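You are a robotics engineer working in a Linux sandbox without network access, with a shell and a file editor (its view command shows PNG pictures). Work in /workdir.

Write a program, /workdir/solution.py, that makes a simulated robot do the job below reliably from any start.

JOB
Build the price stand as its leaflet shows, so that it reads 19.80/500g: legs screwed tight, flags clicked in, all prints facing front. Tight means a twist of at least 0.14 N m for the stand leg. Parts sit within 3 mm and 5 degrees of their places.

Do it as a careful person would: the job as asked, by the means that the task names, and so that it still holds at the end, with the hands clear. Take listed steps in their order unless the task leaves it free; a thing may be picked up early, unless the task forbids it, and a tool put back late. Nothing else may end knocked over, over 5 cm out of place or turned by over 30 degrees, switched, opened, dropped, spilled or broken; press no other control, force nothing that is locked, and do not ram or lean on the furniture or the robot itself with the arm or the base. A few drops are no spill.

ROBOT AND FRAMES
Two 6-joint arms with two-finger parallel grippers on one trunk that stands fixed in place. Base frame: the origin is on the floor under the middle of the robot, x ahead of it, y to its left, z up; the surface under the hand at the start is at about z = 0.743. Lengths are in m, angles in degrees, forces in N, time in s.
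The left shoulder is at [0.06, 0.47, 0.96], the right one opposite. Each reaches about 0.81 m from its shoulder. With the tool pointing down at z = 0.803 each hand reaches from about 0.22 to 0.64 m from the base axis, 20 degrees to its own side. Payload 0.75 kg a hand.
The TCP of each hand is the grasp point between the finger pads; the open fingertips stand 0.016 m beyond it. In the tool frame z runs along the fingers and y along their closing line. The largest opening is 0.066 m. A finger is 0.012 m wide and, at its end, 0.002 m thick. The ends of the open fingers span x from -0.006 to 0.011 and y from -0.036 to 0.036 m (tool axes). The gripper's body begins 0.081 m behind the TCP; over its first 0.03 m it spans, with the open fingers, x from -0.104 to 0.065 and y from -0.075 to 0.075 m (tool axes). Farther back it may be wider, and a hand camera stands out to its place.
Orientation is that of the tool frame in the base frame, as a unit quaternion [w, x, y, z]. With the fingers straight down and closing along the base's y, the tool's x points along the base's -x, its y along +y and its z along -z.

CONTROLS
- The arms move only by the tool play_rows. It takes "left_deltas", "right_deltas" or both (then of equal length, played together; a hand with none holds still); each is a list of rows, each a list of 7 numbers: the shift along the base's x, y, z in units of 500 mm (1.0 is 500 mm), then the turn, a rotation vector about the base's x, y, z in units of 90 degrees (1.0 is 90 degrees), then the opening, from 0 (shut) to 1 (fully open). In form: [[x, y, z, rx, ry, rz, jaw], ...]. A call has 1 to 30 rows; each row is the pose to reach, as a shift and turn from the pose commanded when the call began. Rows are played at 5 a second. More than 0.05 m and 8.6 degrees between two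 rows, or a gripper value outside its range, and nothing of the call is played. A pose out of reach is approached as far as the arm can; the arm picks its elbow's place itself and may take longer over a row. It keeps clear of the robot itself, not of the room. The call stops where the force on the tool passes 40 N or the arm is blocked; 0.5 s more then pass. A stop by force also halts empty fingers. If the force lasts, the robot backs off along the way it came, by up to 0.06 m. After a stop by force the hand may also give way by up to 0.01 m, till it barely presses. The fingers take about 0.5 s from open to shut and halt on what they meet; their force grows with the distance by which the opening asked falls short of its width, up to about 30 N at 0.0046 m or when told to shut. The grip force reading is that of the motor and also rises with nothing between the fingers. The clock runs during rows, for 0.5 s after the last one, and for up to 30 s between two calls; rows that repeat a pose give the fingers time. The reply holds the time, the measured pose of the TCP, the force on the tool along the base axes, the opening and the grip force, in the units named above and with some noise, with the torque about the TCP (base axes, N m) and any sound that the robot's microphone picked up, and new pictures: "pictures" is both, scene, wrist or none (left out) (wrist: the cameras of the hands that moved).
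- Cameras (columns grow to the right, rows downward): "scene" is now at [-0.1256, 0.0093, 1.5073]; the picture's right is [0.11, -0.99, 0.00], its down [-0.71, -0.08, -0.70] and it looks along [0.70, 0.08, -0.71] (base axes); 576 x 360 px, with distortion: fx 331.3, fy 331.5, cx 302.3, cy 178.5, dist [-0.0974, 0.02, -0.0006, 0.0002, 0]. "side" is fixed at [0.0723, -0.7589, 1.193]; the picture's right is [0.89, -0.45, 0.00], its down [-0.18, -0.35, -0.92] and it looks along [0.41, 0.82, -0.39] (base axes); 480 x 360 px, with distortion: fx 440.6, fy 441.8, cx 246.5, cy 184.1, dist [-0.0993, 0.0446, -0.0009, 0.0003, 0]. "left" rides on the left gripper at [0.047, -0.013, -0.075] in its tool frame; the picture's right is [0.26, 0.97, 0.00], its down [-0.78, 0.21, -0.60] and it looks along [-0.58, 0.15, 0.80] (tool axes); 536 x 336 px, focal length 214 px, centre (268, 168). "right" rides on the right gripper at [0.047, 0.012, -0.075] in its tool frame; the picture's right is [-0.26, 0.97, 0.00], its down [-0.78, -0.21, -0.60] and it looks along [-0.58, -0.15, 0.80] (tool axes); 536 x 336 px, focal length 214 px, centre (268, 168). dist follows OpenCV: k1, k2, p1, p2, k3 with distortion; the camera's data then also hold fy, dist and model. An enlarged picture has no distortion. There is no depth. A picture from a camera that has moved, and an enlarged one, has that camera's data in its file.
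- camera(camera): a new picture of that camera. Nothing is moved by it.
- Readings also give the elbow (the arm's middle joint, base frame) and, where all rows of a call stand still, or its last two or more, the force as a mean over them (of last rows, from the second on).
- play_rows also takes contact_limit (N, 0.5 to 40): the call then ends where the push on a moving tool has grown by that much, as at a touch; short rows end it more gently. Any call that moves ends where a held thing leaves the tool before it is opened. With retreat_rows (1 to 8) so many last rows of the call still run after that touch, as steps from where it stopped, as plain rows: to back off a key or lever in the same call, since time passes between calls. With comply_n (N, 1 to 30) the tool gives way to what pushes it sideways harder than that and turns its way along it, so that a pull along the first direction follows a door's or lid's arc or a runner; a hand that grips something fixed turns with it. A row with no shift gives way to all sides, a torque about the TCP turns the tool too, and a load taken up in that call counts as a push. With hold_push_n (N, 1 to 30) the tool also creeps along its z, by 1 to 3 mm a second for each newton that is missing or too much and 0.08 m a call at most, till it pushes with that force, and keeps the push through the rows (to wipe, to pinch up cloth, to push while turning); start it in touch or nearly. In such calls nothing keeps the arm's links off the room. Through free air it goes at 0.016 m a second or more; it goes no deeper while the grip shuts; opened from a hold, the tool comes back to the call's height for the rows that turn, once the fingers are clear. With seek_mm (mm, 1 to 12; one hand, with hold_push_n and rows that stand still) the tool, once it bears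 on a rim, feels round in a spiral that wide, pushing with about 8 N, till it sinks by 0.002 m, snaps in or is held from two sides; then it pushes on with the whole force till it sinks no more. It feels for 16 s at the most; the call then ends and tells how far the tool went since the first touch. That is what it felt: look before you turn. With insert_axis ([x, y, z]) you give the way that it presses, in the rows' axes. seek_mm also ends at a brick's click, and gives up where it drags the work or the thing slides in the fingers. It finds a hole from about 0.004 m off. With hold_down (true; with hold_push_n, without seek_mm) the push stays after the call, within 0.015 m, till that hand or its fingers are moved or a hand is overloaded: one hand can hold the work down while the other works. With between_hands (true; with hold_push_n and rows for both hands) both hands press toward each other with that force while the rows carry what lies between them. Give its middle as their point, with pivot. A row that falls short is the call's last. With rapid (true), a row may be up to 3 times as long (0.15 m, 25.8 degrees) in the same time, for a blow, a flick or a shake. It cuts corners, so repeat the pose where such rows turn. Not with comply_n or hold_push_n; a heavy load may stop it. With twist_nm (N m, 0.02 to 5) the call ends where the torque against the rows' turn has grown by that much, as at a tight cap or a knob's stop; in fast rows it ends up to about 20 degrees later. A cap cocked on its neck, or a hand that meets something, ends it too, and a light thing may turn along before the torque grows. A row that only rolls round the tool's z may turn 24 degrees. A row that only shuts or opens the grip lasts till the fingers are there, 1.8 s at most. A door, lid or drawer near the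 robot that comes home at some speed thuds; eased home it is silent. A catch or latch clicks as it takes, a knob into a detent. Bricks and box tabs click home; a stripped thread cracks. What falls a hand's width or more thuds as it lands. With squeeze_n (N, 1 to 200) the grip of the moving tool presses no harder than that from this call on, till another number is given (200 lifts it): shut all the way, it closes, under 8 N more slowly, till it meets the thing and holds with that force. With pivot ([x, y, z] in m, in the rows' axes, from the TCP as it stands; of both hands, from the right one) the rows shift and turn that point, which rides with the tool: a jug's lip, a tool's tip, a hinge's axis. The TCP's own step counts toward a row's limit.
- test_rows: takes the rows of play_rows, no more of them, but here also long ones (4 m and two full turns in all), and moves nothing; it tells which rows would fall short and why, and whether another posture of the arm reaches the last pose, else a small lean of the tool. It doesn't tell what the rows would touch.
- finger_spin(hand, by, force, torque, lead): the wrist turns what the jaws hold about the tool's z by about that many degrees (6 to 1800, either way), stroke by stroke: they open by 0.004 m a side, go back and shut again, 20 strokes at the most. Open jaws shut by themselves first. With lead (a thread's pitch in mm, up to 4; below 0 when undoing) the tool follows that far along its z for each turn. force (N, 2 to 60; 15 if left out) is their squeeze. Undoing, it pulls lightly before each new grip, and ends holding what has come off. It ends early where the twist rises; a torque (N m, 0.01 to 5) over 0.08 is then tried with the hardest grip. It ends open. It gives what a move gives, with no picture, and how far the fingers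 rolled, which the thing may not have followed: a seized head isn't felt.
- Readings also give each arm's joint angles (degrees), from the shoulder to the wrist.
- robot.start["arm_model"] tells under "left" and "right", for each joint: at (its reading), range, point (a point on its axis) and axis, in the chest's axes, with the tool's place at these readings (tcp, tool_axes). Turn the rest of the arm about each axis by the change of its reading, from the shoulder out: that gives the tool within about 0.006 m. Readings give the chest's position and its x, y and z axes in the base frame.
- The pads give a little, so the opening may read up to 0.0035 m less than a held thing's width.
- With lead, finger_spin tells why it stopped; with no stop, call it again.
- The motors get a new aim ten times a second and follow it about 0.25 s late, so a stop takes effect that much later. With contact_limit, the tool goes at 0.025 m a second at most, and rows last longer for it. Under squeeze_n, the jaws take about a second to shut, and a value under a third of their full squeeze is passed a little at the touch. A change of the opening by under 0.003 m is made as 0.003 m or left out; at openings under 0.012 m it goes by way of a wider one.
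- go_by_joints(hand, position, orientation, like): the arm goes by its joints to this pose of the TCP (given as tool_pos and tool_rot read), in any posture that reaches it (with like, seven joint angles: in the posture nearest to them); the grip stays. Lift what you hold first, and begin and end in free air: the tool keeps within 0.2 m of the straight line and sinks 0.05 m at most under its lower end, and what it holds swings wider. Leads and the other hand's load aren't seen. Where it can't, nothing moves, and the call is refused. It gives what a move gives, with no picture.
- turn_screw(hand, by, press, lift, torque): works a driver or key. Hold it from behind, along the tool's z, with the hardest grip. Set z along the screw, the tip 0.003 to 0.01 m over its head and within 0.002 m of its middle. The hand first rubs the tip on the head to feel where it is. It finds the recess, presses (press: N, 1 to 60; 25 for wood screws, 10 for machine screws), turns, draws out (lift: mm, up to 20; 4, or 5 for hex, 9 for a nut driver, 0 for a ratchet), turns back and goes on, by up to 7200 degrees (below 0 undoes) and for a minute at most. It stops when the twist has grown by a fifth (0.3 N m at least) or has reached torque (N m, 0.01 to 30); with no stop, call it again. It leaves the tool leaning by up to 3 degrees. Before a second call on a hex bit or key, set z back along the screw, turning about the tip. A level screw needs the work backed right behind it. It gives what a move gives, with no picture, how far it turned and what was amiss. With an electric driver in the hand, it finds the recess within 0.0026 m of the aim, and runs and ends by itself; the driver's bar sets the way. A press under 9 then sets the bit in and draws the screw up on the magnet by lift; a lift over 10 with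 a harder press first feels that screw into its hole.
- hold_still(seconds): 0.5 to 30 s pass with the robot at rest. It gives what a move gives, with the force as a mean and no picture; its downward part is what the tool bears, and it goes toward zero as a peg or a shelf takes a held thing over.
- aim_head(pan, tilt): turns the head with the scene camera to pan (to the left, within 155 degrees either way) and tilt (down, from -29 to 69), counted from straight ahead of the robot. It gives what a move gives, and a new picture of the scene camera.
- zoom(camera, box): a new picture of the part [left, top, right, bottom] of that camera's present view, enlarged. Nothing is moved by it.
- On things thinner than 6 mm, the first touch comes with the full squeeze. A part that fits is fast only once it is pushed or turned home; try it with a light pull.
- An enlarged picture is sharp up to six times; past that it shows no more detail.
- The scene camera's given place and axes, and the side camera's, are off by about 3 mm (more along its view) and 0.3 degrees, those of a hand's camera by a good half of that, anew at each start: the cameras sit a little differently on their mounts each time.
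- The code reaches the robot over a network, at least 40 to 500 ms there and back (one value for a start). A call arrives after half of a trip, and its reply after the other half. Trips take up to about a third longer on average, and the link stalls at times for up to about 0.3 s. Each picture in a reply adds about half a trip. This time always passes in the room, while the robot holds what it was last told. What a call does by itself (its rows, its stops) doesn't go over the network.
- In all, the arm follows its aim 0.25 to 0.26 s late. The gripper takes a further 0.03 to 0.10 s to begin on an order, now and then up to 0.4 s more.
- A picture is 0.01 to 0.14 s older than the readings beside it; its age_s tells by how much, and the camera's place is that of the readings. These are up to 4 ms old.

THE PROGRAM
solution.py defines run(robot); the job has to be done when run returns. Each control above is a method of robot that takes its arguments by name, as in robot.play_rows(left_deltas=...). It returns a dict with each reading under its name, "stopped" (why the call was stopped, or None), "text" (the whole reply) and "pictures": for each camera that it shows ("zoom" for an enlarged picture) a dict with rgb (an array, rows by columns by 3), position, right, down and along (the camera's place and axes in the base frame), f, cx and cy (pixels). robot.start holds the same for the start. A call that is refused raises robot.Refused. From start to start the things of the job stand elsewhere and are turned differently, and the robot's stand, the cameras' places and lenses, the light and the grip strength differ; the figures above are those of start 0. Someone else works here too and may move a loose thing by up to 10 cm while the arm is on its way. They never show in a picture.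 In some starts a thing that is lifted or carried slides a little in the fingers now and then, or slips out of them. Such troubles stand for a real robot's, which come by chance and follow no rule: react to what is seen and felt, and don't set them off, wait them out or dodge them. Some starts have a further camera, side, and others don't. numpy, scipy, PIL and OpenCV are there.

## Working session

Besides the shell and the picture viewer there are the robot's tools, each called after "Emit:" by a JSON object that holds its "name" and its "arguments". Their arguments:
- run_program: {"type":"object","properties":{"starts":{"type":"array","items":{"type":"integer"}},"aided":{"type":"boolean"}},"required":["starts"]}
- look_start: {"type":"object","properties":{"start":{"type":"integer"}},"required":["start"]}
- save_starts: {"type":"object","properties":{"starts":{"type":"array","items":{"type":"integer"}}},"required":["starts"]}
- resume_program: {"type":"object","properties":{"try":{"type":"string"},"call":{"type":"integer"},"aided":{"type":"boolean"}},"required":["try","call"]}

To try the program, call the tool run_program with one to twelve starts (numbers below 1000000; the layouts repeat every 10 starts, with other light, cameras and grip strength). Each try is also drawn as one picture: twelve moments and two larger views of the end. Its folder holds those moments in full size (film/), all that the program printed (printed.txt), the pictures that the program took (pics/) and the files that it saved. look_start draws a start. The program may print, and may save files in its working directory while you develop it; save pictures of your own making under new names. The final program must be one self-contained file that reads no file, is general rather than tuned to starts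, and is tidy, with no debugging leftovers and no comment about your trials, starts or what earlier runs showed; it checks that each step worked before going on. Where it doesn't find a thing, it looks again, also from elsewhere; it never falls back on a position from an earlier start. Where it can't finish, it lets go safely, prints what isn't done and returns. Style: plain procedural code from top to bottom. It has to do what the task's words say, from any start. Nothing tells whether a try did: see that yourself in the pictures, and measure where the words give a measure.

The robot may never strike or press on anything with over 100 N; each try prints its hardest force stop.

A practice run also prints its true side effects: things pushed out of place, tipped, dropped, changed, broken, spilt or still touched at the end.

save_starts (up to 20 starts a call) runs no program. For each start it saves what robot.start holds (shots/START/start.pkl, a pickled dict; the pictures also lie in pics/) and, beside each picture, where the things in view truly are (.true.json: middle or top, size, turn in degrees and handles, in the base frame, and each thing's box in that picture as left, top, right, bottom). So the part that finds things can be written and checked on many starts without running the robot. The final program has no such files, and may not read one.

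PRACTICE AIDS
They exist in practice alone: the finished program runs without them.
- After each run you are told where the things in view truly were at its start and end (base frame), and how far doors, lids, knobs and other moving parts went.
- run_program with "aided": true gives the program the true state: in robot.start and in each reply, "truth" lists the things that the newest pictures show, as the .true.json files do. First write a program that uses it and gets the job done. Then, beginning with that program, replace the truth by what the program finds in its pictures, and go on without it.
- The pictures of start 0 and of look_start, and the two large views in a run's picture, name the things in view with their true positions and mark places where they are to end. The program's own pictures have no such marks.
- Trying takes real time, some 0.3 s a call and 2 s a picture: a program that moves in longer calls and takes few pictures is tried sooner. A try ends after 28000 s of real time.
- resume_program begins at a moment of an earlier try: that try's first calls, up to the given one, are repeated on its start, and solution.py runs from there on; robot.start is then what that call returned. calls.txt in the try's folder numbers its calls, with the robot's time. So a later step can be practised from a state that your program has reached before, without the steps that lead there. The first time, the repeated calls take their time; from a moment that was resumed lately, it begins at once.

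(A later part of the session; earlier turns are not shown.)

```bash
cd /workdir && sed -n 1,232p src/p2.py
```

```text
# ---------------------------------------------------------------------------- what is known
# One Kalman filter holds all uncertain poses as a tree: the robot's base, the errors of its
# joints and cameras, and each part, which hangs on the board, on another part or on a hand.

NODE_LIMIT = 36
FLEX = np.array([0, 0, -0.08, -0.3, -0.3, -0.3]) * DEG
SLACK = np.array([0.5, 0.5, 0.5, 0.12 * DEG, 0.12 * DEG, 0.12 * DEG])
RESTING = np.array([1, 1, 0.03, 0.03 * DEG, 0.03 * DEG, DEG])
LOOSE = np.array([1, 1, 1, DEG, DEG, DEG])
state = {}
nodes = {}
parts = {}
arms = {}


def add_node(name, parent, T):
    drop_node(name)
    first = min(set(range(0, 6 * NODE_LIMIT, 6)) - {n["at"].start for n in nodes.values()})
    nodes[name] = dict(parent=parent, T=T, at=slice(first, first + 6))


def drop_node(name):
    if name in nodes:
        at = nodes.pop(name)["at"]
        state["cov"][at] = state["cov"][:, at] = 0


def frame(name):
    """The pose of a node, and how it moves with the errors in the filter."""
    if name == "board":
        return np.eye(4), np.zeros((6, 6 * NODE_LIMIT))
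    node = nodes[name]
    T, A = frame(node["parent"])
    if "arm" in node:
        frames = links(node["arm"], arms[node["arm"]]["bent"] + node["T"])
        A[:, node["at"]] = adjoint(T) @ jacobian(node["arm"], frames)
        return T @ frames[6], A
    T = T @ node["T"]
    A[:, node["at"]] = adjoint(T)
    return T, A


def where(name):
    return frame(name)[0]


def shape_of(name):
    return SHAPES[parts[name]["kind"]]


def middle(name):
    return apply(where(name), shape_of(name)["centre"])


def corners(name):
    return apply(where(name), shape_of(name)["corners"])


def loosen(name, spread, axes=None):
    """Adds doubt about a node, along and about the given axes, or else those of the board."""
    axes = pose(middle(name)) if axes is None else axes
    M, at = adjoint(inv(where(name)) @ axes), nodes[name]["at"]
    state["cov"][at, at] += (M * np.square(spread)) @ M.T


def put_part(name, kind, T, spread, parent="board", axes=None):
    add_node(name, parent, inv(where(parent)) @ T)
    parts.setdefault(name, {}).update(kind=kind, lost=False)
    loosen(name, spread, axes)


def drop_part(name):
    for child in [n for n in nodes if nodes[n]["parent"] == name]:
        hang(child, "board")
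    drop_node(name)
    parts.pop(name, None)


def known(name):
    """Tells whether a part has been found, and neither it nor what it sits on is lost."""
    if name == "board" or name in HANDS:
        return True
    return name in parts and not parts[name]["lost"] and known(nodes[name]["parent"])


def held(name):
    return nodes[name]["parent"] in HANDS


def hang(name, parent):
    """Lets a part move with another node from now on."""
    (T, A), (P, B), at = frame(name), frame(parent), nodes[name]["at"]
    M = np.eye(6 * NODE_LIMIT)
    M[at] = adjoint(inv(T)) @ (A - B)
    state["cov"] = M @ state["cov"] @ M.T
    nodes[name].update(parent=parent, T=inv(P) @ T)


def relative(name, other, centre):
    (T, A), (C, B) = frame(name), frame(other)
    return T, C, adjoint(pose(-centre)) @ (A - B)


def doubt(name, other, centre):
    A = relative(name, other, centre)[2]
    return A @ state["cov"] @ A.T


def absorb(name, other, centre, seen, info, pull=np.zeros(6)):
    """Takes in a measurement of one node's pose in the frame of another."""
    moved = np.zeros(6 * NODE_LIMIT)
    for _ in range(2):
        T, C, A = relative(name, other, centre)
        spread = state["cov"] @ A.T
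        gain = spread @ np.linalg.inv(np.eye(6) + info @ A @ spread)
        step = gain @ (pull + info @ (between(T, C @ seen, centre) + A @ moved)) - moved
        moved += step
        for node in nodes.values():
            d = step[node["at"]]
            node["T"] = node["T"] + d if "arm" in node else node["T"] @ twist(d)
    cov = state["cov"] - gain @ info @ spread.T
    state["cov"] = (cov + cov.T) / 2


def note_joints(hand, q):
    """Takes new joint readings; what was learnt about the hand's slack fades as it moves."""
    arm, frames = arms[hand], links(hand, q)
    if "q" in arm:
        moved = np.abs(q - arm["q"]).max() / DEG
        keep = np.exp(-moved / 12) * (1 - 0.2 * min(moved / 0.2, 1))
        node, cov = nodes[hand], state["cov"]
        node["T"] = twist(keep * between(np.eye(4), node["T"], np.zeros(3)))
        cov[node["at"]] *= keep
        cov[:, node["at"]] *= keep
        cov[node["at"], node["at"]] += np.diag((1 - keep ** 2) * SLACK ** 2)
        at = nodes[hand + " joints"]["at"]
        cov[at, at] += np.eye(6) * moved * (0.002 * DEG) ** 2
    arm.update(q=q, bent=q + FLEX * weight_torques(hand, frames))


def read_pose(reply, hand):
    R = Rotation.from_quat(np.roll(reply[hand + "_tool_rot"], -1)).as_matrix()
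    return pose(1000 * np.array(reply[hand + "_tool_pos"]), R)


def note(reply):
    """Takes in the readings of a reply; tool pose and joint angles together are the finest."""
    state["reply"] = reply
    state["snaps"] += reply.get("text", "").count("snap")
    for hand in HANDS:
        q = np.radians(np.delete(reply[hand + "_joint angles"], 2))
        frames, T = links(hand, q), read_pose(reply, hand)
        weights = 0.0006 / np.repeat([0.12, 0.0007], 3)
        J = weights[:, None] * adjoint(pose(-T[:3, 3])) @ jacobian(hand, frames)
        miss = weights * between(frames[6], T, T[:3, 3])
        note_joints(hand, q + np.linalg.solve(J.T @ J + np.eye(6), J.T @ miss))
        arms[hand]["opening"] = 1000 * reply[hand + "_gripper_width"]
    return reply


def camera_pose(picture):
    R = Rotation.from_matrix(np.c_[picture["right"], picture["down"], picture["along"]])
    return pose(1000 * np.array(picture["position"]), R.as_matrix())


def begin(robot):
    """Sets the filter up from the first readings, with the board's place still open."""
    for table in (state, nodes, parts, arms):
        table.clear()
    state.update(robot=robot, cov=np.zeros((6 * NODE_LIMIT,) * 2), lens={}, snaps=0)
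    parts["board"] = dict(kind="board", lost=False)
    add_node("base", "board", np.eye(4))
    for hand in HANDS:
        arms[hand] = dict(jaw=FULL_OPENING, held=None, command=None, bias=np.zeros(6), drag=np.zeros(6))
    note(robot.start)
    for hand in HANDS:
        picture, camera = robot.start["pictures"][hand], hand + " camera"
        state["lens"][camera] = picture
        add_node(hand + " joints", "base", np.zeros(6))
        nodes[hand + " joints"]["arm"] = hand
        at = nodes[hand + " joints"]["at"]
        state["cov"][at, at] = np.diag(np.radians([0.8, 0.5, 0.5, 2, 2, 2.5]) ** 2)
        add_node(hand, hand + " joints", np.eye(4))
        loosen(hand, SLACK, where(hand))
        add_node(camera, hand, inv(read_pose(robot.start, hand)) @ camera_pose(picture))
        loosen(camera, LOOSE * np.repeat([2.5, 0.25], 3), where(camera))


def note_fixed_camera(name, picture):
    state["lens"][name] = picture
    add_node(name, "base", camera_pose(picture))
    loosen(name, LOOSE * np.array([3.5, 3.5, 6, 0.35, 0.35, 0.35]), where(name))


# ---------------------------------------------------------------------------- solids

def placed_boxes(T, boxes):
    """Boxes as their inverse poses and half sizes."""
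    low, high = boxes[:, ::2], boxes[:, 1::2]
    return list(zip(inv(T @ pose((low + high) / 2)), (high - low) / 2))


def solids(without=()):
    return [box for name in parts if name not in without
            for box in placed_boxes(where(name), shape_of(name)["boxes"])]


def screens(name=None):
    """The solids that may hide a part from a camera."""
    return solids([other for other in parts if other == name or not known(other)])


def true_links(hand, q):
    base = where("base")
    return [base @ T for T in links(hand, q + joint_error(hand))]


def joint_error(hand):
    return nodes[hand + " joints"]["T"] + arms[hand]["bent"] - arms[hand]["q"]


def robot_balls(hands=HANDS):
    both = [arm_balls(true_links(h, arms[h]["q"]), hand_balls(h, arms[h]["opening"]))
            for h in hands]
    return np.vstack([middles for middles, _ in both]), np.hstack([radii for _, radii in both])


def hidden(points, eye, boxes, balls=None, grow=0.0):
    """Tells for each point whether a box or a ball lies between it and the eye."""
    rays = eye - points
```

```bash
cd /workdir && cat src/p3.py src/p4.py
```

```text
# ---------------------------------------------------------------------------- room and reach

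def gaps(middles, radii, boxes):
    """For each set of balls, its least distance from the boxes, up to 30 mm."""
    points = middles.reshape(-1, 3)
    radius = np.tile(radii, len(middles))
    low, high = (points.T - radius - 30).copy(), (points.T + radius + 30).copy()
    least = np.full(len(points), 30.0)
    outer = low.min(1), high.max(1)
    for T, half in boxes:
        centre, reach = -T[:3, 3] @ T[:3, :3], half @ np.abs(T[:3, :3])
        a, b = centre - reach, centre + reach
        if (a < outer[1]).all() and (b > outer[0]).all():
            k = np.flatnonzero((low[2] < b[2]) & (low[1] < b[1]) & (high[1] > a[1])
                               & (low[0] < b[0]) & (high[0] > a[0]))
            beyond = np.maximum(np.abs(apply(T, points[k])) - half, 0)
            least[k] = np.minimum(least[k], np.sqrt((beyond ** 2).sum(1)) - radius[k])
    return least.reshape(len(middles), -1).min(1)


def obstacles(without=()):
    return solids(without) + placed_boxes(np.eye(4), SURROUNDINGS)


def part_balls(shape):
    """Balls that cover a shape, for carrying it."""
    balls = []
    for box in shape["boxes"]:
        low, high = box[::2], box[1::2]
        r = max((high - low).min() / 2, (high - low).max() / 30)
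        grid = [np.linspace(a + r, b - r, int((b - a) / (1.6 * r)) + 1) if b - a > 2.1 * r
                else [(a + b) / 2] for a, b in zip(low, high)]
        balls += [(x, y, z, 1.2 * r) for x in grid[0] for y in grid[1] for z in grid[2]]
    return np.array(balls)


def tool_balls(hand, opening, load=None):
    """The balls of a hand with a margin round its body, and those of what it carries."""
    balls = hand_balls(hand, opening)
    balls[:, 3] += np.clip((-balls[:, 2] - 20) / 20, 0, 3)
    if load:
        carried = part_balls(shape_of(load))
        carried[:, :3] = apply(nodes[load]["T"], carried[:, :3])
        balls = np.vstack([balls, carried])
    return balls


def clearance(hand, q, balls, boxes, other_arm=True):
    middles, radii = arm_balls(true_links(hand, q), balls)
    least = gaps(middles, radii, boxes)
    if other_arm:
        others, sizes = robot_balls([OTHER[hand]])
        big, near = radii > 5, sizes > 5
        near &= (np.abs(others - middles.mean((0, 1))) < np.ptp(middles, axis=(0, 1)) + 150).all(1)
        for other, size in zip(others[near], sizes[near]):
            apart = np.linalg.norm(middles[:, big] - other, axis=2) - radii[big] - size - 10
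            least = np.minimum(least, apart.min(1))
    return least


def joints_at(hand, T):
    """The joint readings at which the hand truly has this pose."""
    return joints_for(hand, inv(where("base")) @ T) - joint_error(hand)


def tool_at(hand, q):
    return true_links(hand, q)[6]


def stretch(hand, a, b, balls, boxes):
    """Postures along a straight way in joint space, with their travel and clearance."""
    count = int(np.abs(b - a) @ (600, 600, 450, 220, 260, 120) / 7) + 2
    q = np.linspace(a, b, count)
    T = links(hand, q)[6]
    corners = apply(T, [(0, 0, 30), (-100, 0, -110), (0, 70, -85), (0, -70, -85)])
    travel = np.r_[0, np.cumsum(np.linalg.norm(np.diff(corners, axis=0), axis=2).max(1))]
    return q, travel, clearance(hand, q, balls, boxes)


def route(hand, goal, balls, boxes):
    """A free way to a posture, straight or by way of higher postures; None if there is none."""
    start = arms[hand]["q"]
    ends = clearance(hand, np.array([start, goal]), balls, boxes)

    def free(a, b, first=30, last=30):
        q, travel, room = stretch(hand, a, b, balls, boxes)
        need = np.minimum(first - 1.5 + 0.1 * travel, last - 1.5 + 0.1 * (travel[-1] - travel))
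        return (q, room) if (room >= np.minimum(need, 14)).all() else None

    def above(q, count):
        T = tool_at(hand, q)
        inward = unit((apply(where("base"), shoulder(hand)) - T[:3, 3]) * (1, 1, 0))
        height = np.linspace(15, 230, count)[:, None]
        shifts = height * (EZ + inward * rng.uniform(0, 1, (count, 1)) ** 2
                           + rng.normal(0, 0.25, (count, 3)) * (1, 1, 0))
        postures = joints_at(hand, pose(shifts) @ T)
        return postures[joint_room(postures) > -3 * DEG]

    direct = free(start, goal, *ends)
    if direct:
        return [direct]
    for count in (12, 40):
        outs = [(start, None)] + [(q, free(start, q, first=ends[0])) for q in above(start, count)]
        ins = [(goal, None)] + [(q, free(q, goal, last=ends[1])) for q in above(goal, count)]
        outs, ins = ([way for k, way in enumerate(ways) if k == 0 or way[1]] for ways in (outs, ins))
        pairs = [(np.abs(a[0] - start)[:3].sum() + np.abs(b[0] - goal)[:3].sum(), i, j)
                 for i, a in enumerate(outs) for j, b in enumerate(ins) if i or j]
        pairs.sort()
        for _, i, j in pairs[::1 + len(pairs) // 60]:
            across = free(outs[i][0], ins[j][0], 30 if i else ends[0], 30 if j else ends[1])
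            if across:
                return [way for way in (outs[i][1], across, ins[j][1]) if way]
    return None


# ---------------------------------------------------------------------------- moving
# The servos are soft and have friction, so each command leads its posture by the expected
# sag and drag, and a move ends with the command where the joints do not creep.

SAG = np.array([0, -0.162, -0.15, -0.7, -0.05, -1.8]) * DEG
DRAG = np.array([0.15, 0.2, 0.25, 0.12, 0.1, 0.1]) * DEG
LOAD_DRAG = np.array([0, 0.085, 0.03, 0, 0, 0]) * DEG
STIFFNESS = np.array([43, 265, 227, 10, 37, 10.4])


def command_for(hand, q, direction=0.0, force=np.zeros(3)):
    """The commanded tool pose that holds a posture, drags it along or pushes with a force."""
    arm, frames = arms[hand], links(hand, q)
    torque = weight_torques(hand, frames)
    push = joint_torques(hand, frames, [(5, frames[6][:3, 3], force @ where("base")[:3, :3])])
    drag = DRAG + LOAD_DRAG * np.abs(torque) + arm["drag"]
    return links(hand, q + SAG * torque + arm["bias"] + direction * drag + push / STIFFNESS)[6]


def take_command(hand):
    """Gives a hand a known command where it stands; after a stop the command is not known."""
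    robot, arm = state["robot"], arms[hand]
    arm["command"] = T = command_for(hand, arm["q"])
    orientation = np.roll(Rotation.from_matrix(T[:3, :3]).as_quat(), 1)
    try:
        note(robot.go_by_joints(hand=hand, position=(T[:3, 3] / 1000).tolist(),
                                orientation=orientation.tolist(),
                                like=list(state["reply"][hand + "_joint angles"])))
    except robot.Refused:
        pass


def send(commands, **options):
    """Plays each hand's commanded poses as rows. Returns why the robot stopped, or None."""
    for hand in commands:
        if arms[hand]["command"] is None:
            take_command(hand)
    hands, queue = list(commands), list(np.stack(list(commands.values()), 1))
    while queue:
        rows, first = [], np.array([arms[hand]["command"] for hand in hands])
        last = first
        while queue and len(rows) < 30 and angle(inv(first) @ last).max() < 150 * DEG:
            d = np.array([between(A, B, A[:3, 3]) for A, B in zip(last, queue[0])])
            part = (np.linalg.norm(d.reshape(-1, 2, 3), axis=2) / (48, 8.3 * DEG)).max()
            last = queue.pop(0) if part <= 1 else twist(d / np.ceil(part), last[:, :3, 3]) @ last
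            rows.append([np.r_[between(A, B, A[:3, 3]) / np.repeat([500, 90 * DEG], 3),
                               arms[hand]["jaw"] / FULL_OPENING].tolist()
                         for hand, A, B in zip(hands, first, last)])
        deltas = {hand + "_deltas": list(own) for hand, own in zip(hands, zip(*rows))}
        reply = note(state["robot"].play_rows(**deltas, pictures="none", **options))
        for hand, T in zip(hands, last):
            arms[hand]["command"] = T
        if reply["stopped"]:
            for hand in HANDS:
                arms[hand]["command"] = None
            return reply["stopped"]
    return None


def follow(hand, postures, learn=True):
    """Goes through postures, one a row, and comes to rest in the last."""
    arm = arms[hand]
    steps = np.diff(np.vstack([arm["q"], postures]), axis=0)
    directions = np.clip(steps / (0.05 * DEG), -1, 1)
    commands = [command_for(hand, q, d) for q, d in zip(postures, directions)]
    stopped = send({hand: commands + [commands[-1]] * 2 + [command_for(hand, postures[-1])]})
    if learn and not stopped:
        miss = np.clip(postures[-1] - arm["q"], -0.6 * DEG, 0.6 * DEG)
        miss *= np.abs(steps[-3:].sum(0)) > 0.6 * DEG
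        arm["bias"] += 0.3 * miss
        arm["drag"] += 0.15 * miss * directions[-1]
    return stopped


def travel(hand, T, without=()):
    """Moves a hand to a pose by a free way, slowly where room is scarce."""
    arm, goal = arms[hand], joints_at(hand, T)
    if joint_room(goal) < -3 * DEG:
        return False
    balls = tool_balls(hand, arm["opening"] if arm["held"] else arm["jaw"], arm["held"])
    ways = route(hand, goal, balls, obstacles((arm["held"], *without)))
    if ways is None:
        return False
    postures = []
    for q, room in ways:
        T = links(hand, q)[6]
        shift = np.linalg.norm(np.diff(T[:, :3, 3], axis=0), axis=1)
        pace = np.clip(room[1:] * 1.5 - 3, 8, 42)
        rows = np.r_[0, np.cumsum(np.maximum(shift / pace, angle(inv(T[:-1]) @ T[1:]) / (7 * DEG)))]
        part = np.interp(np.linspace(0, rows[-1], int(rows[-1]) + 2)[1:], rows, np.linspace(0, 1, len(q)))
        postures += list(q[0] + part[:, None] * (q[-1] - q[0]))
    return follow(hand, np.array(postures)) is None


def straight(hand, T, pace=6.0):
    """The postures along a straight line from the hand's true pose to another; None if too far."""
    here = where(hand)
    d = between(here, T, here[:3, 3])
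    count = int(max(np.linalg.norm(d[:3]) / pace, np.linalg.norm(d[3:]) / (pace * 0.8 * DEG))) + 1
    way = twist(np.linspace(0, d, count + 1)[1:], here[:3, 3]) @ here
    postures = joints_at(hand, way @ inv(nodes[hand]["T"]))
    return postures if (joint_room(postures) > -4 * DEG).all() else None


def slide(hand, T, pace=6.0, learn=True):
    postures = straight(hand, T, pace)
    return postures is not None and follow(hand, postures, learn) is None


def set_jaw(hand, opening, **options):
    arms[hand]["jaw"] = float(np.clip(opening, 0, FULL_OPENING))
    return send({hand: [command_for(hand, arms[hand]["q"])] * 3}, **options)


def park(hand):
    """Takes a hand to its own side, out of the other's way and of the head's view."""
    spot = where("base") @ pose((270, 430 * SIDE[hand], 1090)) @ turn(EY, 180 * DEG)
    there = np.linalg.norm(where(hand)[:3, 3] - spot[:3, 3]) < 20
    return there or travel(hand, spot)


def make_room(hand):
    if not arms[OTHER[hand]]["held"]:
        park(OTHER[hand])


# ---------------------------------------------------------------------------- choosing grasps

LIFT, BACK_OFF, FINGER_GAP = 35.0, 45.0, 4.5
SKEWS = {"leg": (0,), "rail": (0, -10, 10, -18, 18), "card": (0, -7, 7, -14, 14)}
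HOLDER_DEPTH = {"card": 17.0, "star": PIN_LENGTH, "round": PIN_LENGTH}


def grasp_table(kind):
    """All grasps of a kind of part, as tool poses in its frame with their width and cost."""
    if kind.startswith("tile"):
        width = float(kind[4:])
        grips = [(EX, 10, (0, 0, 18), 2, 0), (EX, 10, (0, 0, 0), 4, 2),
                 (EY, width, (0, 0, 17), 3, 0.3), (EY, width, (0, 0, 17), 0, 0.8),
                 (EY, width, (0, 0, 0), 3, 0.6), (EY, width, (0, 0, 0), 0, 1.1),
                 (EZ, 56, (0, 0, 0), 3, 1.5), (EZ, 56, (0, 0, 0), 0, 2)]
    elif kind == "leg":
        grips = [(EY, 18, (0, 0, 35), 5, 0)]
    elif kind == "rail":
        grips = [(EX, 38, (0, y, 24), 3, abs(y) / 6) for y in (0, -15, 15, -30, 30)]
    elif kind == "card":
        spots = [(0, 111)] + [(s * y, z) for s in (-1, 1)
                              for y, z in ((25, 111), (50, 111), (80, 111), (80, 80))]
        grips = [(EX, 5, (0, y, z), 2, abs(y) / 30) for y, z in spots]
    else:
        grips = [(EX, 5, (0, 0, 118), 5, 0)]
    poses, widths, costs = [], [], []
    for axis, width, point, depth, cost in grips:
        for z in rot(np.outer(np.arange(0, 360, 10) * DEG, axis)) @ np.roll(axis, 1):
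            for y in (axis, -axis):
                R = np.c_[np.cross(y, z), y, z]
                poses.append(pose(point + depth * z - R @ FINGERTIP, R))
                widths.append(width)
                costs.append(cost)
    poses = np.array(poses)
    own = placed_boxes(np.eye(4), SHAPES[kind]["boxes"])
    keep = gaps(apply(poses, PALM_BALLS[:, :3]), PALM_BALLS[:, 3], own) > 4
    return dict(kind=kind, T=poses[keep], width=np.array(widths)[keep], cost=np.array(costs)[keep])


GRASPS = {kind: grasp_table(kind) for kind in SHAPES if kind not in ("board", "foot")}


def alike(kind, T):
    """The poses that make no difference to a part's job: a leg may be turned about its axis."""
    if kind != "leg":
        return T[None]
    level = np.arctan2(-T[2, 0], T[2, 1]) + np.pi / 2 if abs(T[2, 2]) < 0.7 else 0
    return T @ turn(EZ, level + np.arange(0, 360, 15 if abs(T[2, 2]) > 0.7 else 180) * DEG)


def stance_costs(hand, T, widths, boxes):
    """What it costs to come to these tool poses open and to rise from them; inf if it cannot."""
    cost = np.full(len(T), np.inf)
    k = np.flatnonzero(T[:, 2, 2] < 0.2)
    if len(k) == 0:
        return cost
    q = joints_at(hand, np.stack([T[k], T[k] @ up(-BACK_OFF / 3), T[k] @ up(-BACK_OFF),
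                                  up(LIFT) @ T[k]]))
    room = joint_room(q).min(0)
    smooth = np.nan_to_num(np.ptp(q, axis=0).max(1), nan=9) < 40 * DEG
    k, q, room = k[(room > 0) & smooth], q[:, (room > 0) & smooth], room[(room > 0) & smooth]
    for width in np.unique(widths[k]):
        balls = tool_balls(hand, min(width + 2 * FINGER_GAP, FULL_OPENING))
        i = np.flatnonzero(widths[k] == width)
        gap = np.full(len(i), 30.0)
        for stage in q:
            if len(i):
                gap = np.minimum(gap, clearance(hand, stage[i], balls, boxes, False))
                i, gap = i[gap > 0.3], gap[gap > 0.3]
        tilt = np.arccos(np.clip(-T[k[i], 2, 2], -1, 1))
        cost[k[i]] = (3 * np.maximum(1 - gap / 7, 0) ** 2 + (tilt / (70 * DEG)) ** 2
                      + 1.5 * np.maximum(1 - room[i] / (20 * DEG), 0) ** 2)
    return cost


def grasp_costs(table, T, boxes, wanted=None, skews=(0,)):
    """Cost and tool pose of each hand's grasps of a part at pose T. A skewed grasp meets the
    part at an angle, and the part swings square as it is lifted."""
    kind, skews = table["kind"], np.array(skews)
    leans = twist(np.outer(skews * DEG, np.r_[0, 0, 0, EX]), FINGERTIP - 4 * EZ)
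    cost = np.full((2, len(table["T"])), np.inf)
    tools, squares = np.zeros((2,) + cost.shape + (4, 4))
    for h, hand in enumerate(HANDS):
        k = np.arange(cost.shape[1]) if wanted is None else np.flatnonzero(wanted[h])
        if len(k):
            square = alike(kind, T)[None] @ table["T"][k, None]
            options = (square[:, :, None] @ leans).reshape(len(k), -1, 4, 4)
            widths = np.repeat(table["width"][k], options.shape[1])
            costs = stance_costs(hand, options.reshape(-1, 4, 4), widths, boxes)
            costs = (costs.reshape(len(k), -1, len(skews)) + np.abs(skews) / 5).reshape(len(k), -1)
            best, each = costs.argmin(1), np.arange(len(k))
            cost[h, k] = costs[each, best] + table["cost"][k] / 2
            tools[h, k], squares[h, k] = options[each, best], square[each, best // len(skews)]
    return cost, tools, squares


def resting_poses(kind):
    """The ways a part can be set down on the origin."""
    if kind.startswith("tile"):
        ways = [(up(28), 30), (up(5) @ turn(EY, 90 * DEG), 45), (up(5) @ turn(EY, -90 * DEG), 45)]
    elif kind == "leg":
        ways = [(np.eye(4), 360), (pose((-30, 0, 13.9)) @ turn(EY, 96.6 * DEG), 45)]
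    elif kind == "rail":
        ways = [(np.eye(4), 15)]
    else:
        ways = []
    return [turn(EZ, a * DEG) @ T for T, step in ways for a in range(0, 360, step)]


def set_down_places(name, boxes):
    """Poses in a holder or on the free part of the board, where a part can wait."""
    kind = parts[name]["kind"]
    if kind in HOLDER_DEPTH:
        others = solids(["board", name])
        return [T for parent, T in seats(kind) if parent == "board" and (
            T[0, 0] > 0.99 or kind != "card") and overlap(kind, T, others) < 0]
    raised = [(T, half) for T, half in boxes if inv(T)[2, 3] + half @ np.abs(T[:3, 2]) > 1]
    grid = np.array([(x, y, 6.0) for x in range(-135, 121, 15) for y in range(-170, 171, 10)])
    free = np.minimum(gaps(grid[:, None], np.array([25.0]), raised) + 25, 48)
    spots = []
    for k in np.argsort(-free + 0.03 * grid[:, 0]):
        if free[k] > 24 and all(np.linalg.norm(grid[k] - spot) > 65 for spot in spots):
            spots.append(grid[k])
    poses = np.array([pose(spot * (1, 1, 0)) @ T for spot in spots[:12] for T in resting_poses(kind)])
    if len(poses) == 0:
        return []
    balls = part_balls(SHAPES[kind])
    middles = apply(poses, balls[:, :3])
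    return list(poses[(gaps(middles, balls[:, 3], raised) > 6)
                      & (middles[:, :, 0].min(1) > (-230 if kind == "rail" else -153))])


def first_grasps(name, boxes):
    """The grasps that a part can be taken by now, or the one that it is held by."""
    table = GRASPS[parts[name]["kind"]]
    if held(name):
        hand, grip = nodes[name]["parent"], inv(nodes[name]["T"])
        table = dict(table, T=np.vstack([[grip], table["T"]]), cost=np.r_[3, table["cost"]],
                     width=np.r_[parts[name]["width"], table["width"]])
        costs = np.full((2, len(table["T"])), np.inf)
        costs[HANDS.index(hand), 0] = 0
        return table, costs, *np.tile(where(hand), (2,) + costs.shape + (1, 1))
    free = np.outer([not arms[hand]["held"] for hand in HANDS], np.ones(len(table["T"])))
    return table, *grasp_costs(table, where(name), boxes, free, SKEWS.get(table["kind"], (0, -10, 10)))


def plan(name, goal, without=(), keep_free=None):
    """The first step of the cheapest way to bring a part to its goal, with at most three
    set-downs; None if there is no way. With boxes to keep free, the step is a set-down."""
    boxes = obstacles([name, *without])
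    table, taking, tools, squares = first_grasps(name, boxes)
    for hand, tool in parts[name]["failed grasps"]:
        h = HANDS.index(hand)
        taking[h] += 4 * (angle(inv(tool) @ tools[h]) < 25 * DEG) * (not held(name))
    if not np.isfinite(taking.min()):
        return None

    def penalty(T):
        return 6 * sum(np.abs(apply(T, EX * 20) - apply(old, EX * 20)).max() < 12
                       for old in parts[name]["failed places"]) * held(name)

    boxes += keep_free or []
    giving = 2 * grasp_costs(table, goal, boxes)[0]
    total = taking + giving + (np.inf if keep_free else penalty(goal))
    target = [goal] * taking.size
    if total.min() > 9 + 6 * held(name):
        places = set_down_places(name, boxes)
        wanted = np.isfinite(taking) | np.isfinite(giving)
        costs = [grasp_costs(table, T, boxes, wanted)[0] for T in places]
        onward = np.array([5 + (cost + giving).min() for cost in costs])
        if places and min(total.min(), (np.min(costs + taking, (1, 2)) + onward).min()) > 20:
            costs = [grasp_costs(table, T, boxes)[0] for T in places]
            for _ in range(2):
                via = np.min(costs + onward[:, None, None], 0)
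                onward = np.minimum(onward, 5 + np.min(costs + via, (1, 2)))
        for T, cost, rest in zip(places, costs, onward):
            own = taking + cost + penalty(T) + (min(rest, 40) if keep_free or held(name) else rest)
            target = [T if better else old for better, old in zip((own < total).ravel(), target)]
            total = np.minimum(own, total)
    if not np.isfinite(total.min()):
        return None
    h, k = np.unravel_index(total.argmin(), total.shape)
    return dict(hand=HANDS[h], tool=tools[h, k], square=squares[h, k], width=table["width"][k],
                cost=total.min(), target=target[total.argmin()], final=target[total.argmin()] is goal)
```

```bash
cd /workdir && cat src/p5.py
```

```text
# ---------------------------------------------------------------------------- finding things

COUNTS = {"card": 1, "star": 1, "round": 1, "rail": 1, "foot": 1,
          "tile44": 1, "tile30": 8, "tile16": 1, "leg": 2}
BONUS = {"lying": 0.0, "leaning": -0.1}
WORK_AREA = np.array([(x, y, 0.0) for x in (-235, 270) for y in (-370, 370)])


def outline_of(shape):
    """Some of the edge samples of a shape, with its turned parts taken as prisms."""
    edges = [shape["edges"]]
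    for x, y, profile in shape["lathes"]:
        for (r0, z0), (r1, z1) in zip(profile, profile[1:]):
            for a in np.arange(12 if z1 - z0 > 3 else 0) * 30:
                out, n1, n2 = rot(np.outer((a + np.array([0, -15, 15])) * DEG, EZ)) @ EX
                edges.append(line((x, y, z0) + r0 * out, (x, y, z1) + r1 * out, n1, n2))
    edges = np.vstack(edges)
    return edges[::len(edges) // (280 if shape["lathes"] else 80)]


OUTLINES = {kind: outline_of(shape) for kind, shape in SHAPES.items()}


def tint(view, colour):
    """How far each pixel has a colour, from 0 to 1."""
    r, g, b = np.moveaxis(view["tones"] ** 2, 2, 0)
    most = np.maximum(r, g)
    u, v = (g - b) / most, (r - g) / most
    tests = {"yellow": (u - 0.8 * v - 0.25, v + 0.14, 0.33 - v),
             "orange": (u - 0.18, v - 0.33, 0.75 - v), "red": (v - 0.65, 0.18 - u),
             "green": (u - 0.3, -v - 0.48), "steel": (0 * u - 0.02, 0.1 - np.hypot(u, v) / 2),
             "dark": (0.62 - most / np.median(most), 0.25 - np.abs(u), 0.25 - np.abs(v))}
    return np.clip(0.5 + np.min(tests[colour], 0) / 0.1, 0, 1)


def open_pixels(view, names):
    """The pixels that show neither the robot nor the named parts."""
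    mask = np.ones(view["rgb"].shape[:2], np.float32)
    for name in names:
        for box in shape_of(name)["boxes"] + np.tile([-1, 1], 3):
            points = [(x, y, z) for x in box[:2] for y in box[2:4] for z in box[4:]]
            pixels, depth = project(view, apply(where(name), points))
            if depth.min() > 10:
                cv2.fillConvexPoly(mask, cv2.convexHull(np.int32(pixels.round())), 0)
    middles, radii = view["balls"]
    for pixel, depth, radius in zip(*project(view, middles), radii):
        if depth > radius + 15:
            cv2.circle(mask, np.int32(pixel).tolist(), int(view["f"] * 1.2 * radius / depth), 0, -1)
    return mask


def outline_scores(view, kind, T, layers, blur):
    """How well the outlines of a part at these poses lie on edges and enclose its colour."""
    edges, scores = OUTLINES[kind], []
    points, n1, n2 = edges[:, :3], edges[:, 6:9], edges[:, 9:]
    sharp = (n1 * n2).sum(1) < 0.8
    for T in np.array_split(T, len(T) // 2000 + 1):
        eye = apply(inv(T), view["T"][:3, 3])
        one, two = (eye @ n.T > (points * n).sum(1) for n in (n1, n2))
        i, j = np.nonzero((one != two) | (one & sharp))
        on, along, inside = (project(view, apply(T, points + d)[i, j])[0]
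                             for d in (0, edges[:, 3:6], -2 * (n1 + n2)))
        within, beyond = (sample(layers, p, cv2.BORDER_CONSTANT) for p in (inside, 2 * on - inside))
        value = edge_agreement(view, on, unit(along - on), blur) + within[:, 0]
        value -= 0.5 * beyond[:, 0] * (one != two)[i, j]
        scores.append(np.bincount(i, within[:, 1] * value, len(T))
                      / np.bincount(i, 0.75 * within[:, 1] + 0.25, len(T)))
    return np.concatenate(scores)


def terrain(points, names):
    """The height of the table, or of the named parts, under each point."""
    heights = np.full(len(points), TABLE_TOP)
    for T, half in (box for name in names for box in placed_boxes(where(name), shape_of(name)["boxes"])):
        over = (np.abs(apply(T, points)[:, :2]) < half[:2]).all(1)
        heights[over] = np.maximum(heights[over], inv(T)[2, 3] + half[2])
    return heights


def lying_poses(kind):
    """The ways a loose part can rest over the origin, and whether each is a leaning one."""
    tilts = {"leg": (0, 96.6), "foot": (0,), "rail": (0, 90), "card": (90, 70, 45),
             "star": (92,), "round": (92,)}.get(kind, (0, 90, 25, 45, 65))
    ways = [(turn(EY, tilt * DEG), "leaning" if 0 < tilt < 90 else "lying", 360 if tilt % 90 else 180)
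            for tilt in tilts]
    ways += [(turn(EX, 90 * DEG), "lying", 180)] * kind.startswith("tile")
    shape, poses = SHAPES[kind], []
    for T, rest, span in ways:
        T = T @ pose(-shape["centre"])
        T = up(-apply(T, shape["edges"][:, :3])[:, 2].min()) @ T
        step = 15 if shape["radius"] < 60 else 6
        poses += [(turn(EZ, a * DEG) @ T, rest) for a in range(0, span, step)]
    return poses


def seats(kind):
    """The holders that a kind of part can sit in, as the parts they belong to and poses there."""
    if kind.startswith("tile"):
        places = [("board", (x, y, 29)) for x, y in RACK_SLOTS]
        places += [("rail", (POCKET_X, y, RAIL_TOP - POCKET_DEPTH + 28))
                   for y, width in POCKETS.values() if width >= int(kind[4:])]
    elif kind in ("star", "round"):
        places = [(parent, (x, s * y, z)) for s in (-1, 1)
                  for parent, x, y, z in (("board", -125, 60, 16), ("rail", 0, HOLE_Y, RAIL_TOP + 1))]
    else:
        places = {"card": [("board", (140, 0, 1)), ("rail", (SLOT_X, 0, RAIL_TOP - SLOT_DEPTH))],
                  "leg": [("foot", (0, y, FOOT_TOP + 4)) for y in (-STUD_Y, STUD_Y)],
                  "rail": [("foot", (0, 0, FOOT_TOP + LEG_SHOULDER))], "foot": []}[kind]
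    yaws = np.arange(0, 180, 12) if kind in ("star", "round") else (0,)
    return [(parent, pose(p) @ turn(EZ, a * DEG)) for parent, p in places for a in yaws if known(parent)]


def heart_of(kind):
    """The point in the midst of a part's colour."""
    return np.array((0, 0, 112.0)) if kind in ("star", "round") else SHAPES[kind]["centre"]


def candidates(view, kind, aim, reach):
    """The best different poses for a part that shows within a reach of a point in the view."""
    shape, layers, scale = SHAPES[kind], layers_for(view, kind), pixels_per_mm(view, aim)
    step = max(3, shape["radius"] / 12)
    grid = np.meshgrid(*(np.arange(a, b, step) for a, b in WORK_AREA[::3, :2].T), 0)
    grid = np.reshape(grid, (3, -1)).T
    grid[:, 2] = terrain(grid, ["board"] + ["foot"] * known("foot"))
    ray = unit(aim - view["T"][:3, 3])
    grid = grid[np.linalg.norm(np.cross(grid - aim, ray), axis=1) < reach + shape["radius"]]
    busy = 5 * scale * np.linalg.norm(edge_field(view, 0), axis=2) * layers[..., 1]
    seeds = cv2.GaussianBlur(busy if kind == "leg" else layers[..., 0], (0, 0), 3 * scale)
    poses = [where(parent) @ T for parent, T in seats(kind)]
    rests = [parent for parent, _ in seats(kind)]
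    for T, rest in lying_poses(kind):
        shows = sample(seeds, project(view, grid + apply(T, heart_of(kind)))[0], cv2.BORDER_CONSTANT) > 0.4
        poses += list(pose(grid[shows]) @ T)
        rests += [rest] * shows.sum()
    poses, rests = np.reshape(poses, (-1, 4, 4)), np.array(rests)
    near = np.linalg.norm(np.cross(apply(poses, heart_of(kind)) - aim, ray), axis=1) < reach
    if not near.any():
        return []
    poses, rests = poses[near], rests[near]
    scores = outline_scores(view, kind, poses, layers, round(max(1, step * scale / 2.5), 1))
    scores += np.array([BONUS.get(rest, 0.25) for rest in rests]) * (0.3 if kind == "leg" else 1)
    scores += 0.012 * np.minimum(terrain(apply(poses, shape["centre"]), ["board"]), 0)
    order, best = np.argsort(-scores)[:8000], []
    poses, rests, scores = poses[order], rests[order], scores[order]
    hearts, axes = apply(poses, heart_of(kind)), np.abs(poses[:, :3, :3])
    left = np.ones(len(order), bool)
    while left.any() and len(best) < 80:
        k = left.argmax()
        best.append(dict(kind=kind, T=poses[k], score=scores[k], rest=str(rests[k]), heart=hearts[k]))
        left &= ((np.linalg.norm(hearts - hearts[k], axis=1) > 4 * step) | (rests != rests[k])
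                 | ((np.abs(axes - axes[k]).max((1, 2)) > 0.4) & (reach < 200)))
    return best


def layers_for(view, kind):
    """For each pixel, whether it has a kind's colour and whether it is still to be explained."""
    grounds = [name for name in ("board", "rail", "foot") if known(name)]
    covers = [name for name in parts if known(name) and name not in grounds]
    free = open_pixels(view, covers + ["rail"] * (kind == "foot" and known("rail")))
    if kind == "leg":
        for name in grounds:
            edges = seen_edges(view, shape_of(name), where(name), [], 3000, False)
            for pixel in project(view, edges[:, :3])[0]:
                cv2.circle(free, np.int32(pixel.round()).tolist(), 2, 0, -1)
    return np.dstack([tint(view, SHAPES[kind]["colour"]) * free, free]).astype(np.float32)


def settle(view, guess):
    """Refines a candidate in a close view. Returns it with its fit and a mark of its worth."""
    kind, T, shape = guess["kind"], guess["T"], SHAPES[guess["kind"]]
    centre, layers = apply(T, shape["centre"]), layers_for(view, kind)
    size, loose = max(3, shape["radius"] / 15), guess["rest"] in BONUS
    spread = LOOSE * {"lying": (size, size, 0.6, 0.8, 0.8, 8 if size < 4 else 3),
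                      "leaning": (4, 4, 2, 10, 10, 10)}.get(guess["rest"], (0.7, 0.7, 0.7, 1, 1, 3))
    prior = np.diag(spread ** 2) + doubt("board" if loose else guess["rest"], view["camera"], centre)
    boxes = screens()

    def score(d, cov):
        blur = float(np.clip(2 ** round(np.log2(pixels_per_mm(view, centre) * np.sqrt(cov[0, 0]) / 3)), 1, 8))
        return (outline_scores(view, kind, twist(d, centre) @ T, layers, blur)
                - 0.004 * (d @ np.linalg.inv(prior) * d).sum(1))

    if loose:
        d = search(score, np.zeros(6), prior, 4, 150)
        T, centre = twist(d, centre) @ T, centre + d[:3]
        prior = np.diag(np.minimum(spread, LOOSE * (1, 1, 1, 3, 3, 2)) ** 2)
    fit = fit_edges([view], shape, T, centre, prior, boxes)
    if fit is None or (loose and overlap(kind, fit["T"], boxes) > 4):
        return None
    outline = outline_scores(view, kind, fit["T"][None], layers, 1.0)[0]
    hull = cv2.convexHull(np.float32(project(view, apply(fit["T"], shape["corners"]))[0]))
    mark = fit["support"] + outline / (1.2 if kind == "leg" else 2) + BONUS.get(guess["rest"], 0.2)
    return dict(guess, fit=fit, spread=spread, area=cv2.contourArea(hull), mark=mark)


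def overlap(kind, T, boxes):
    """How deep a part at pose T would reach into the boxes."""
    points = apply(T, OUTLINES[kind][:, :3])
    return max((half - np.abs(apply(B, points))).min(1).max() for B, half in boxes)


def missing(kind):
    return COUNTS[kind] - sum(parts[name]["kind"] == kind and known(name) for name in parts)


def find_in(view, kinds, aim):
    """Looks for the missing parts of these kinds in a view, and at each likely spot closely."""
    def best_first(view, aim, reach):
        guesses = [g for kind in kinds if missing(kind) for g in candidates(view, kind, aim, reach)]
        return sorted(guesses, key=lambda g: -g["score"])

    camera, tried, failures = view["camera"], [], 0
    for spot in best_first(view, aim, 1000):
        kind, shape = spot["kind"], SHAPES[spot["kind"]]
        pixel = project(view, spot["heart"][None])[0]
        reach = 0.6 * shape["radius"]
        if any(np.linalg.norm(pixel - old) < reach * pixels_per_mm(view, spot["heart"]) for old in tried):
            continue
        if failures > 7 or spot["score"] < (0.25 if kind == "leg" else 0.5) or not any(map(missing, kinds)):
            break
        if tried and sample(layers_for(view, kind), pixel)[0, 1] < 0.5 and kind != "leg":
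            continue
        tried.append(pixel)
        close = snap(camera, box_round(camera, round_about(apply(spot["T"], shape["centre"]), shape["radius"] + 15)))
        rivals = best_first(close, spot["heart"], reach)
        rivals = [g for k, g in enumerate(rivals) if k < 3 or (g["score"] > rivals[0]["score"] - 0.35 and (
            g["kind"], g["rest"]) not in [(r["kind"], r["rest"]) for r in rivals[:k]])]
        rivals = [r for r in (settle(close, g) for g in rivals) if r]
        best = max(rivals, key=lambda r: r["mark"] + 0.3 * np.log(r["area"]), default=None)
        if best and best["fit"]["support"] > 0.65 and best["mark"] > 1.25:
            adopt(close, best)
        else:
            failures += 1


def adopt(view, find):
    """Enters a find among the parts, under the first name of its kind that is free."""
    kind, fit, shape = find["kind"], find["fit"], SHAPES[find["kind"]]
    names = [kind] if COUNTS[kind] == 1 else [f"{kind} {k}" for k in range(COUNTS[kind])]
    name, T = next(name for name in names if not known(name)), fit["T"]
    if kind in ("rail", "foot", "card", "star", "round"):
        about = twist(np.r_[0, 0, 0, np.pi * T[:3, 2]], T[:3, 3]) 
        if front_mark(view, name, about @ T) > front_mark(view, name, T):
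            T = about @ T
    put_part(name, kind, T, find["spread"], "board" if find["rest"] in BONUS else find["rest"])
    parts[name].update({"prints": np.zeros((len(TILES), 4)), "failed grasps": [], "failed places": []})
    absorb(name, view["camera"], middle(name), inv(view["T"]) @ T, fit["info"], fit["pull"])
    read_tile(view, name, T)


def front_mark(view, name, T):
    """How well a view bears out that a part's front is where pose T has it."""
    shape = SHAPES[name]
    if name == "foot":
        return T[:3, 0] @ (where(name)[:3, 0] if name in parts else EX)
    if name == "rail":
        fit = fit_edges([view], shape, T, T[:3, 3], np.diag((0.3 * RESTING) ** 2), screens(name))
        return fit["support"] if fit else 0
    facing = -np.sign(apply(inv(T), view["T"][:3, 3])[0])
    if name == "card":
        return facing
    points = [(-2.5 * facing, y, z) for y in range(-12, 13) for z in range(104, 121)]
    colours = sample(view["rgb"], project(view, apply(T, points))[0])
    return facing * ((colours.min(1) > 0.7 * colours.max(1)).mean() - 0.08)


# ---------------------------------------------------------------------------- reading the tiles
# Each tile gathers evidence for every print and for each of the four ways round that it can be.

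TILES = {"yuan": "Y", "one": "1", "nine": "9", "point": ".", "eight": "8", "zero": "0",
         "weight": "/500g", "three": "3", "five": "5", "seven": "7"}
FLIPS = [np.eye(4)] + [turn(axis, np.pi) for axis in (EX, EY, EZ)]
FACES = ((pose((-5, 0, 0), np.c_[-EY, EZ, -EX]), 56), (pose((0, 0, 28), np.c_[-EY, EX, EZ]), 10))
YUAN = np.array([[(-9, 21), (0, 7.5)], [(9, 21), (0, 7.5)], [(0, 7.5), (0, -10)],
                 [(-6.5, 5), (6.5, 5)], [(-6.5, -2.3), (6.5, -2.3)]])
DIGITS = {"1": "gh", "9": "dcabfe", "8": "abfeacd", "0": "abfea", "3": "abdcdfe", "5": "bacdfe", "7": "abf"}
NODES = dict(zip("abcdefgh", [(u, v) for v in (23.5, 7.1, -9.3) for u in (-9.2, 9.2)] + [(0, 23.5), (0, -9.3)]))


def tile_kind(tile):
    return f"tile{POCKETS.get(tile, (0, 30))[1]}"


ROWS = {kind: [k for k, tile in enumerate(TILES) if tile_kind(tile) == kind] for kind in map(tile_kind, TILES)}


def draw_print(tile, height):
    """The ink on a tile's front or on its top end, at two cells a mm."""
    text, front = TILES[tile], height > 10
    ink = np.zeros((10 * height, 10 * int(tile_kind(tile)[4:])), np.uint8)

    def draw(strokes, width):
        pixels = np.array(strokes) * (10, -10) + np.array(ink.shape[::-1]) / 2
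        cv2.polylines(ink, np.int32(pixels), False, 255, int(10 * width))

    if text == "Y":
        draw(YUAN if front else 0.21 * (YUAN - (0, 5.5)), 3.2 if front else 1.0)
    elif text == ".":
        draw([[(0, -5 * front)] * 2], 8.5 if front else 3.8)
    elif front and text in DIGITS:
        draw([[NODES[node] for node in DIGITS[text]]], 4.7)
    elif text == "1":
        draw([[(-1.6, 2), (0.2, 3.1), (0.2, -3.1), (-1.8, -3.1), (2, -3.1)]], 1.2)
    else:
        page = cv2.putText(np.zeros((200, 600), np.uint8), text if front else text.strip("/"),
                           (20, 120), cv2.FONT_HERSHEY_SIMPLEX, 3, 255, 13)
        x, y, w, h = cv2.boundingRect(page)
        size = (310, 110) if front else (200, 70) if len(text) > 1 else (49, 74)
        top, left = (ink.shape[0] - size[1]) // 2, (ink.shape[1] - size[0]) // 2
        ink[top:top + size[1], left:left + size[0]] = cv2.resize(page[y:y + h, x:x + w], size)
    return cv2.resize(ink.astype(np.float32) / 255, None, fx=0.2, fy=0.2, interpolation=cv2.INTER_AREA)


PRINTS = {(tile, height): draw_print(tile, height) for tile in TILES for _, height in FACES}


def face_costs(view, name, face, height):
    """How badly a face that the view shows fits a blank and each print; None if it does not show."""
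    kind, eye = parts[name]["kind"], view["T"][:3, 3]
    width, facing = int(kind[4:]), unit(apply(inv(face), eye))[2]
    if facing < 0.2:
        return None
    v, u = np.mgrid[height / 2 - 0.25:-height / 2:-0.5, 0.25 - width / 2:width / 2:0.5]
    points = apply(face, np.c_[u.ravel(), v.ravel(), 0 * u.ravel()])
    pixels = project(view, points)[0].reshape(u.shape + (2,))
    shows = ~hidden(points, eye, screens(name), view["balls"], 1).reshape(u.shape) & in_frame(view, pixels)
    shows = np.float32(shows & (np.abs(u) < width / 2 - 1) & (np.abs(v) < height / 2 - 0.7))
    green = sample(view["tones"], pixels)[..., 1] ** 2
    kernel = np.ones((1, 17) if height == 10 else (17, 17), np.uint8)
    ink = shows * (1 - green / cv2.morphologyEx(green, cv2.MORPH_CLOSE, kernel))
    blur = [np.hypot(0.5, 1.2 / np.linalg.norm(step - pixels[0, 0])) for step in (pixels[0, 1], pixels[1, 0])]
    blank = (ink ** 2).sum() + 0.06 ** 2 * ink.size
    costs = np.full(len(TILES), blank)
    for k, tile in enumerate(TILES):
        if tile_kind(tile) == kind:
            glyph = cv2.GaussianBlur(PRINTS[tile, height], (0, 0), blur[0], sigmaY=blur[1])
            cross, energy = (cv2.matchTemplate(np.pad(a, 3), b, cv2.TM_CCORR)
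                             for a, b in ((ink, glyph), (shows, glyph ** 2)))
            gain = np.clip(cross / (energy + 1e-6), min(facing, 0.45), 0.9)
            costs[k] += (gain ** 2 * energy - 2 * gain * cross).min()
    return blank, costs


def read_tile(view, name, T):
    """Adds what a view shows of a tile's faces to its evidence."""
    if not name.startswith("tile") or (np.diff(np.sort(parts[name]["prints"][ROWS[parts[name]["kind"]]], None))[-1] > 40):
        return
    for face, height in FACES:
        seen = [face_costs(view, name, T @ flip @ face, height) for flip in FLIPS]
        if any(seen):
            blank = next(blank for blank, _ in filter(None, seen))
            costs = np.transpose([own[1] if own else np.full(len(TILES), blank) for own in seen])
            parts[name]["prints"] -= np.minimum(8 * (costs / costs.min() - 1), 10)


def tile_named(tile):
    """The part that is likeliest to be a tile, turned the way round that its prints show."""
    names = [name for name in parts if parts[name]["kind"] == tile_kind(tile) and known(name)]
    rows = ROWS[tile_kind(tile)]
    table = np.reshape([parts[name]["prints"][rows].max(1) for name in names], (-1, len(rows)))
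    for i, j in zip(*linear_sum_assignment(table, maximize=True)):
        if list(TILES)[rows[j]] == tile:
            part, at, cov = parts[names[i]], nodes[names[i]]["at"], state["cov"]
            flip = (part["prints"][rows[j]] + (0.5, 0, 0, 0)).argmax()
            part["prints"] = part["prints"][:, np.arange(4) ^ flip]
            nodes[names[i]]["T"] = nodes[names[i]]["T"] @ FLIPS[flip]
            cov[at] = adjoint(FLIPS[flip]) @ cov[at]
            cov[:, at] = cov[:, at] @ adjoint(FLIPS[flip]).T
            return names[i]
    return None
```

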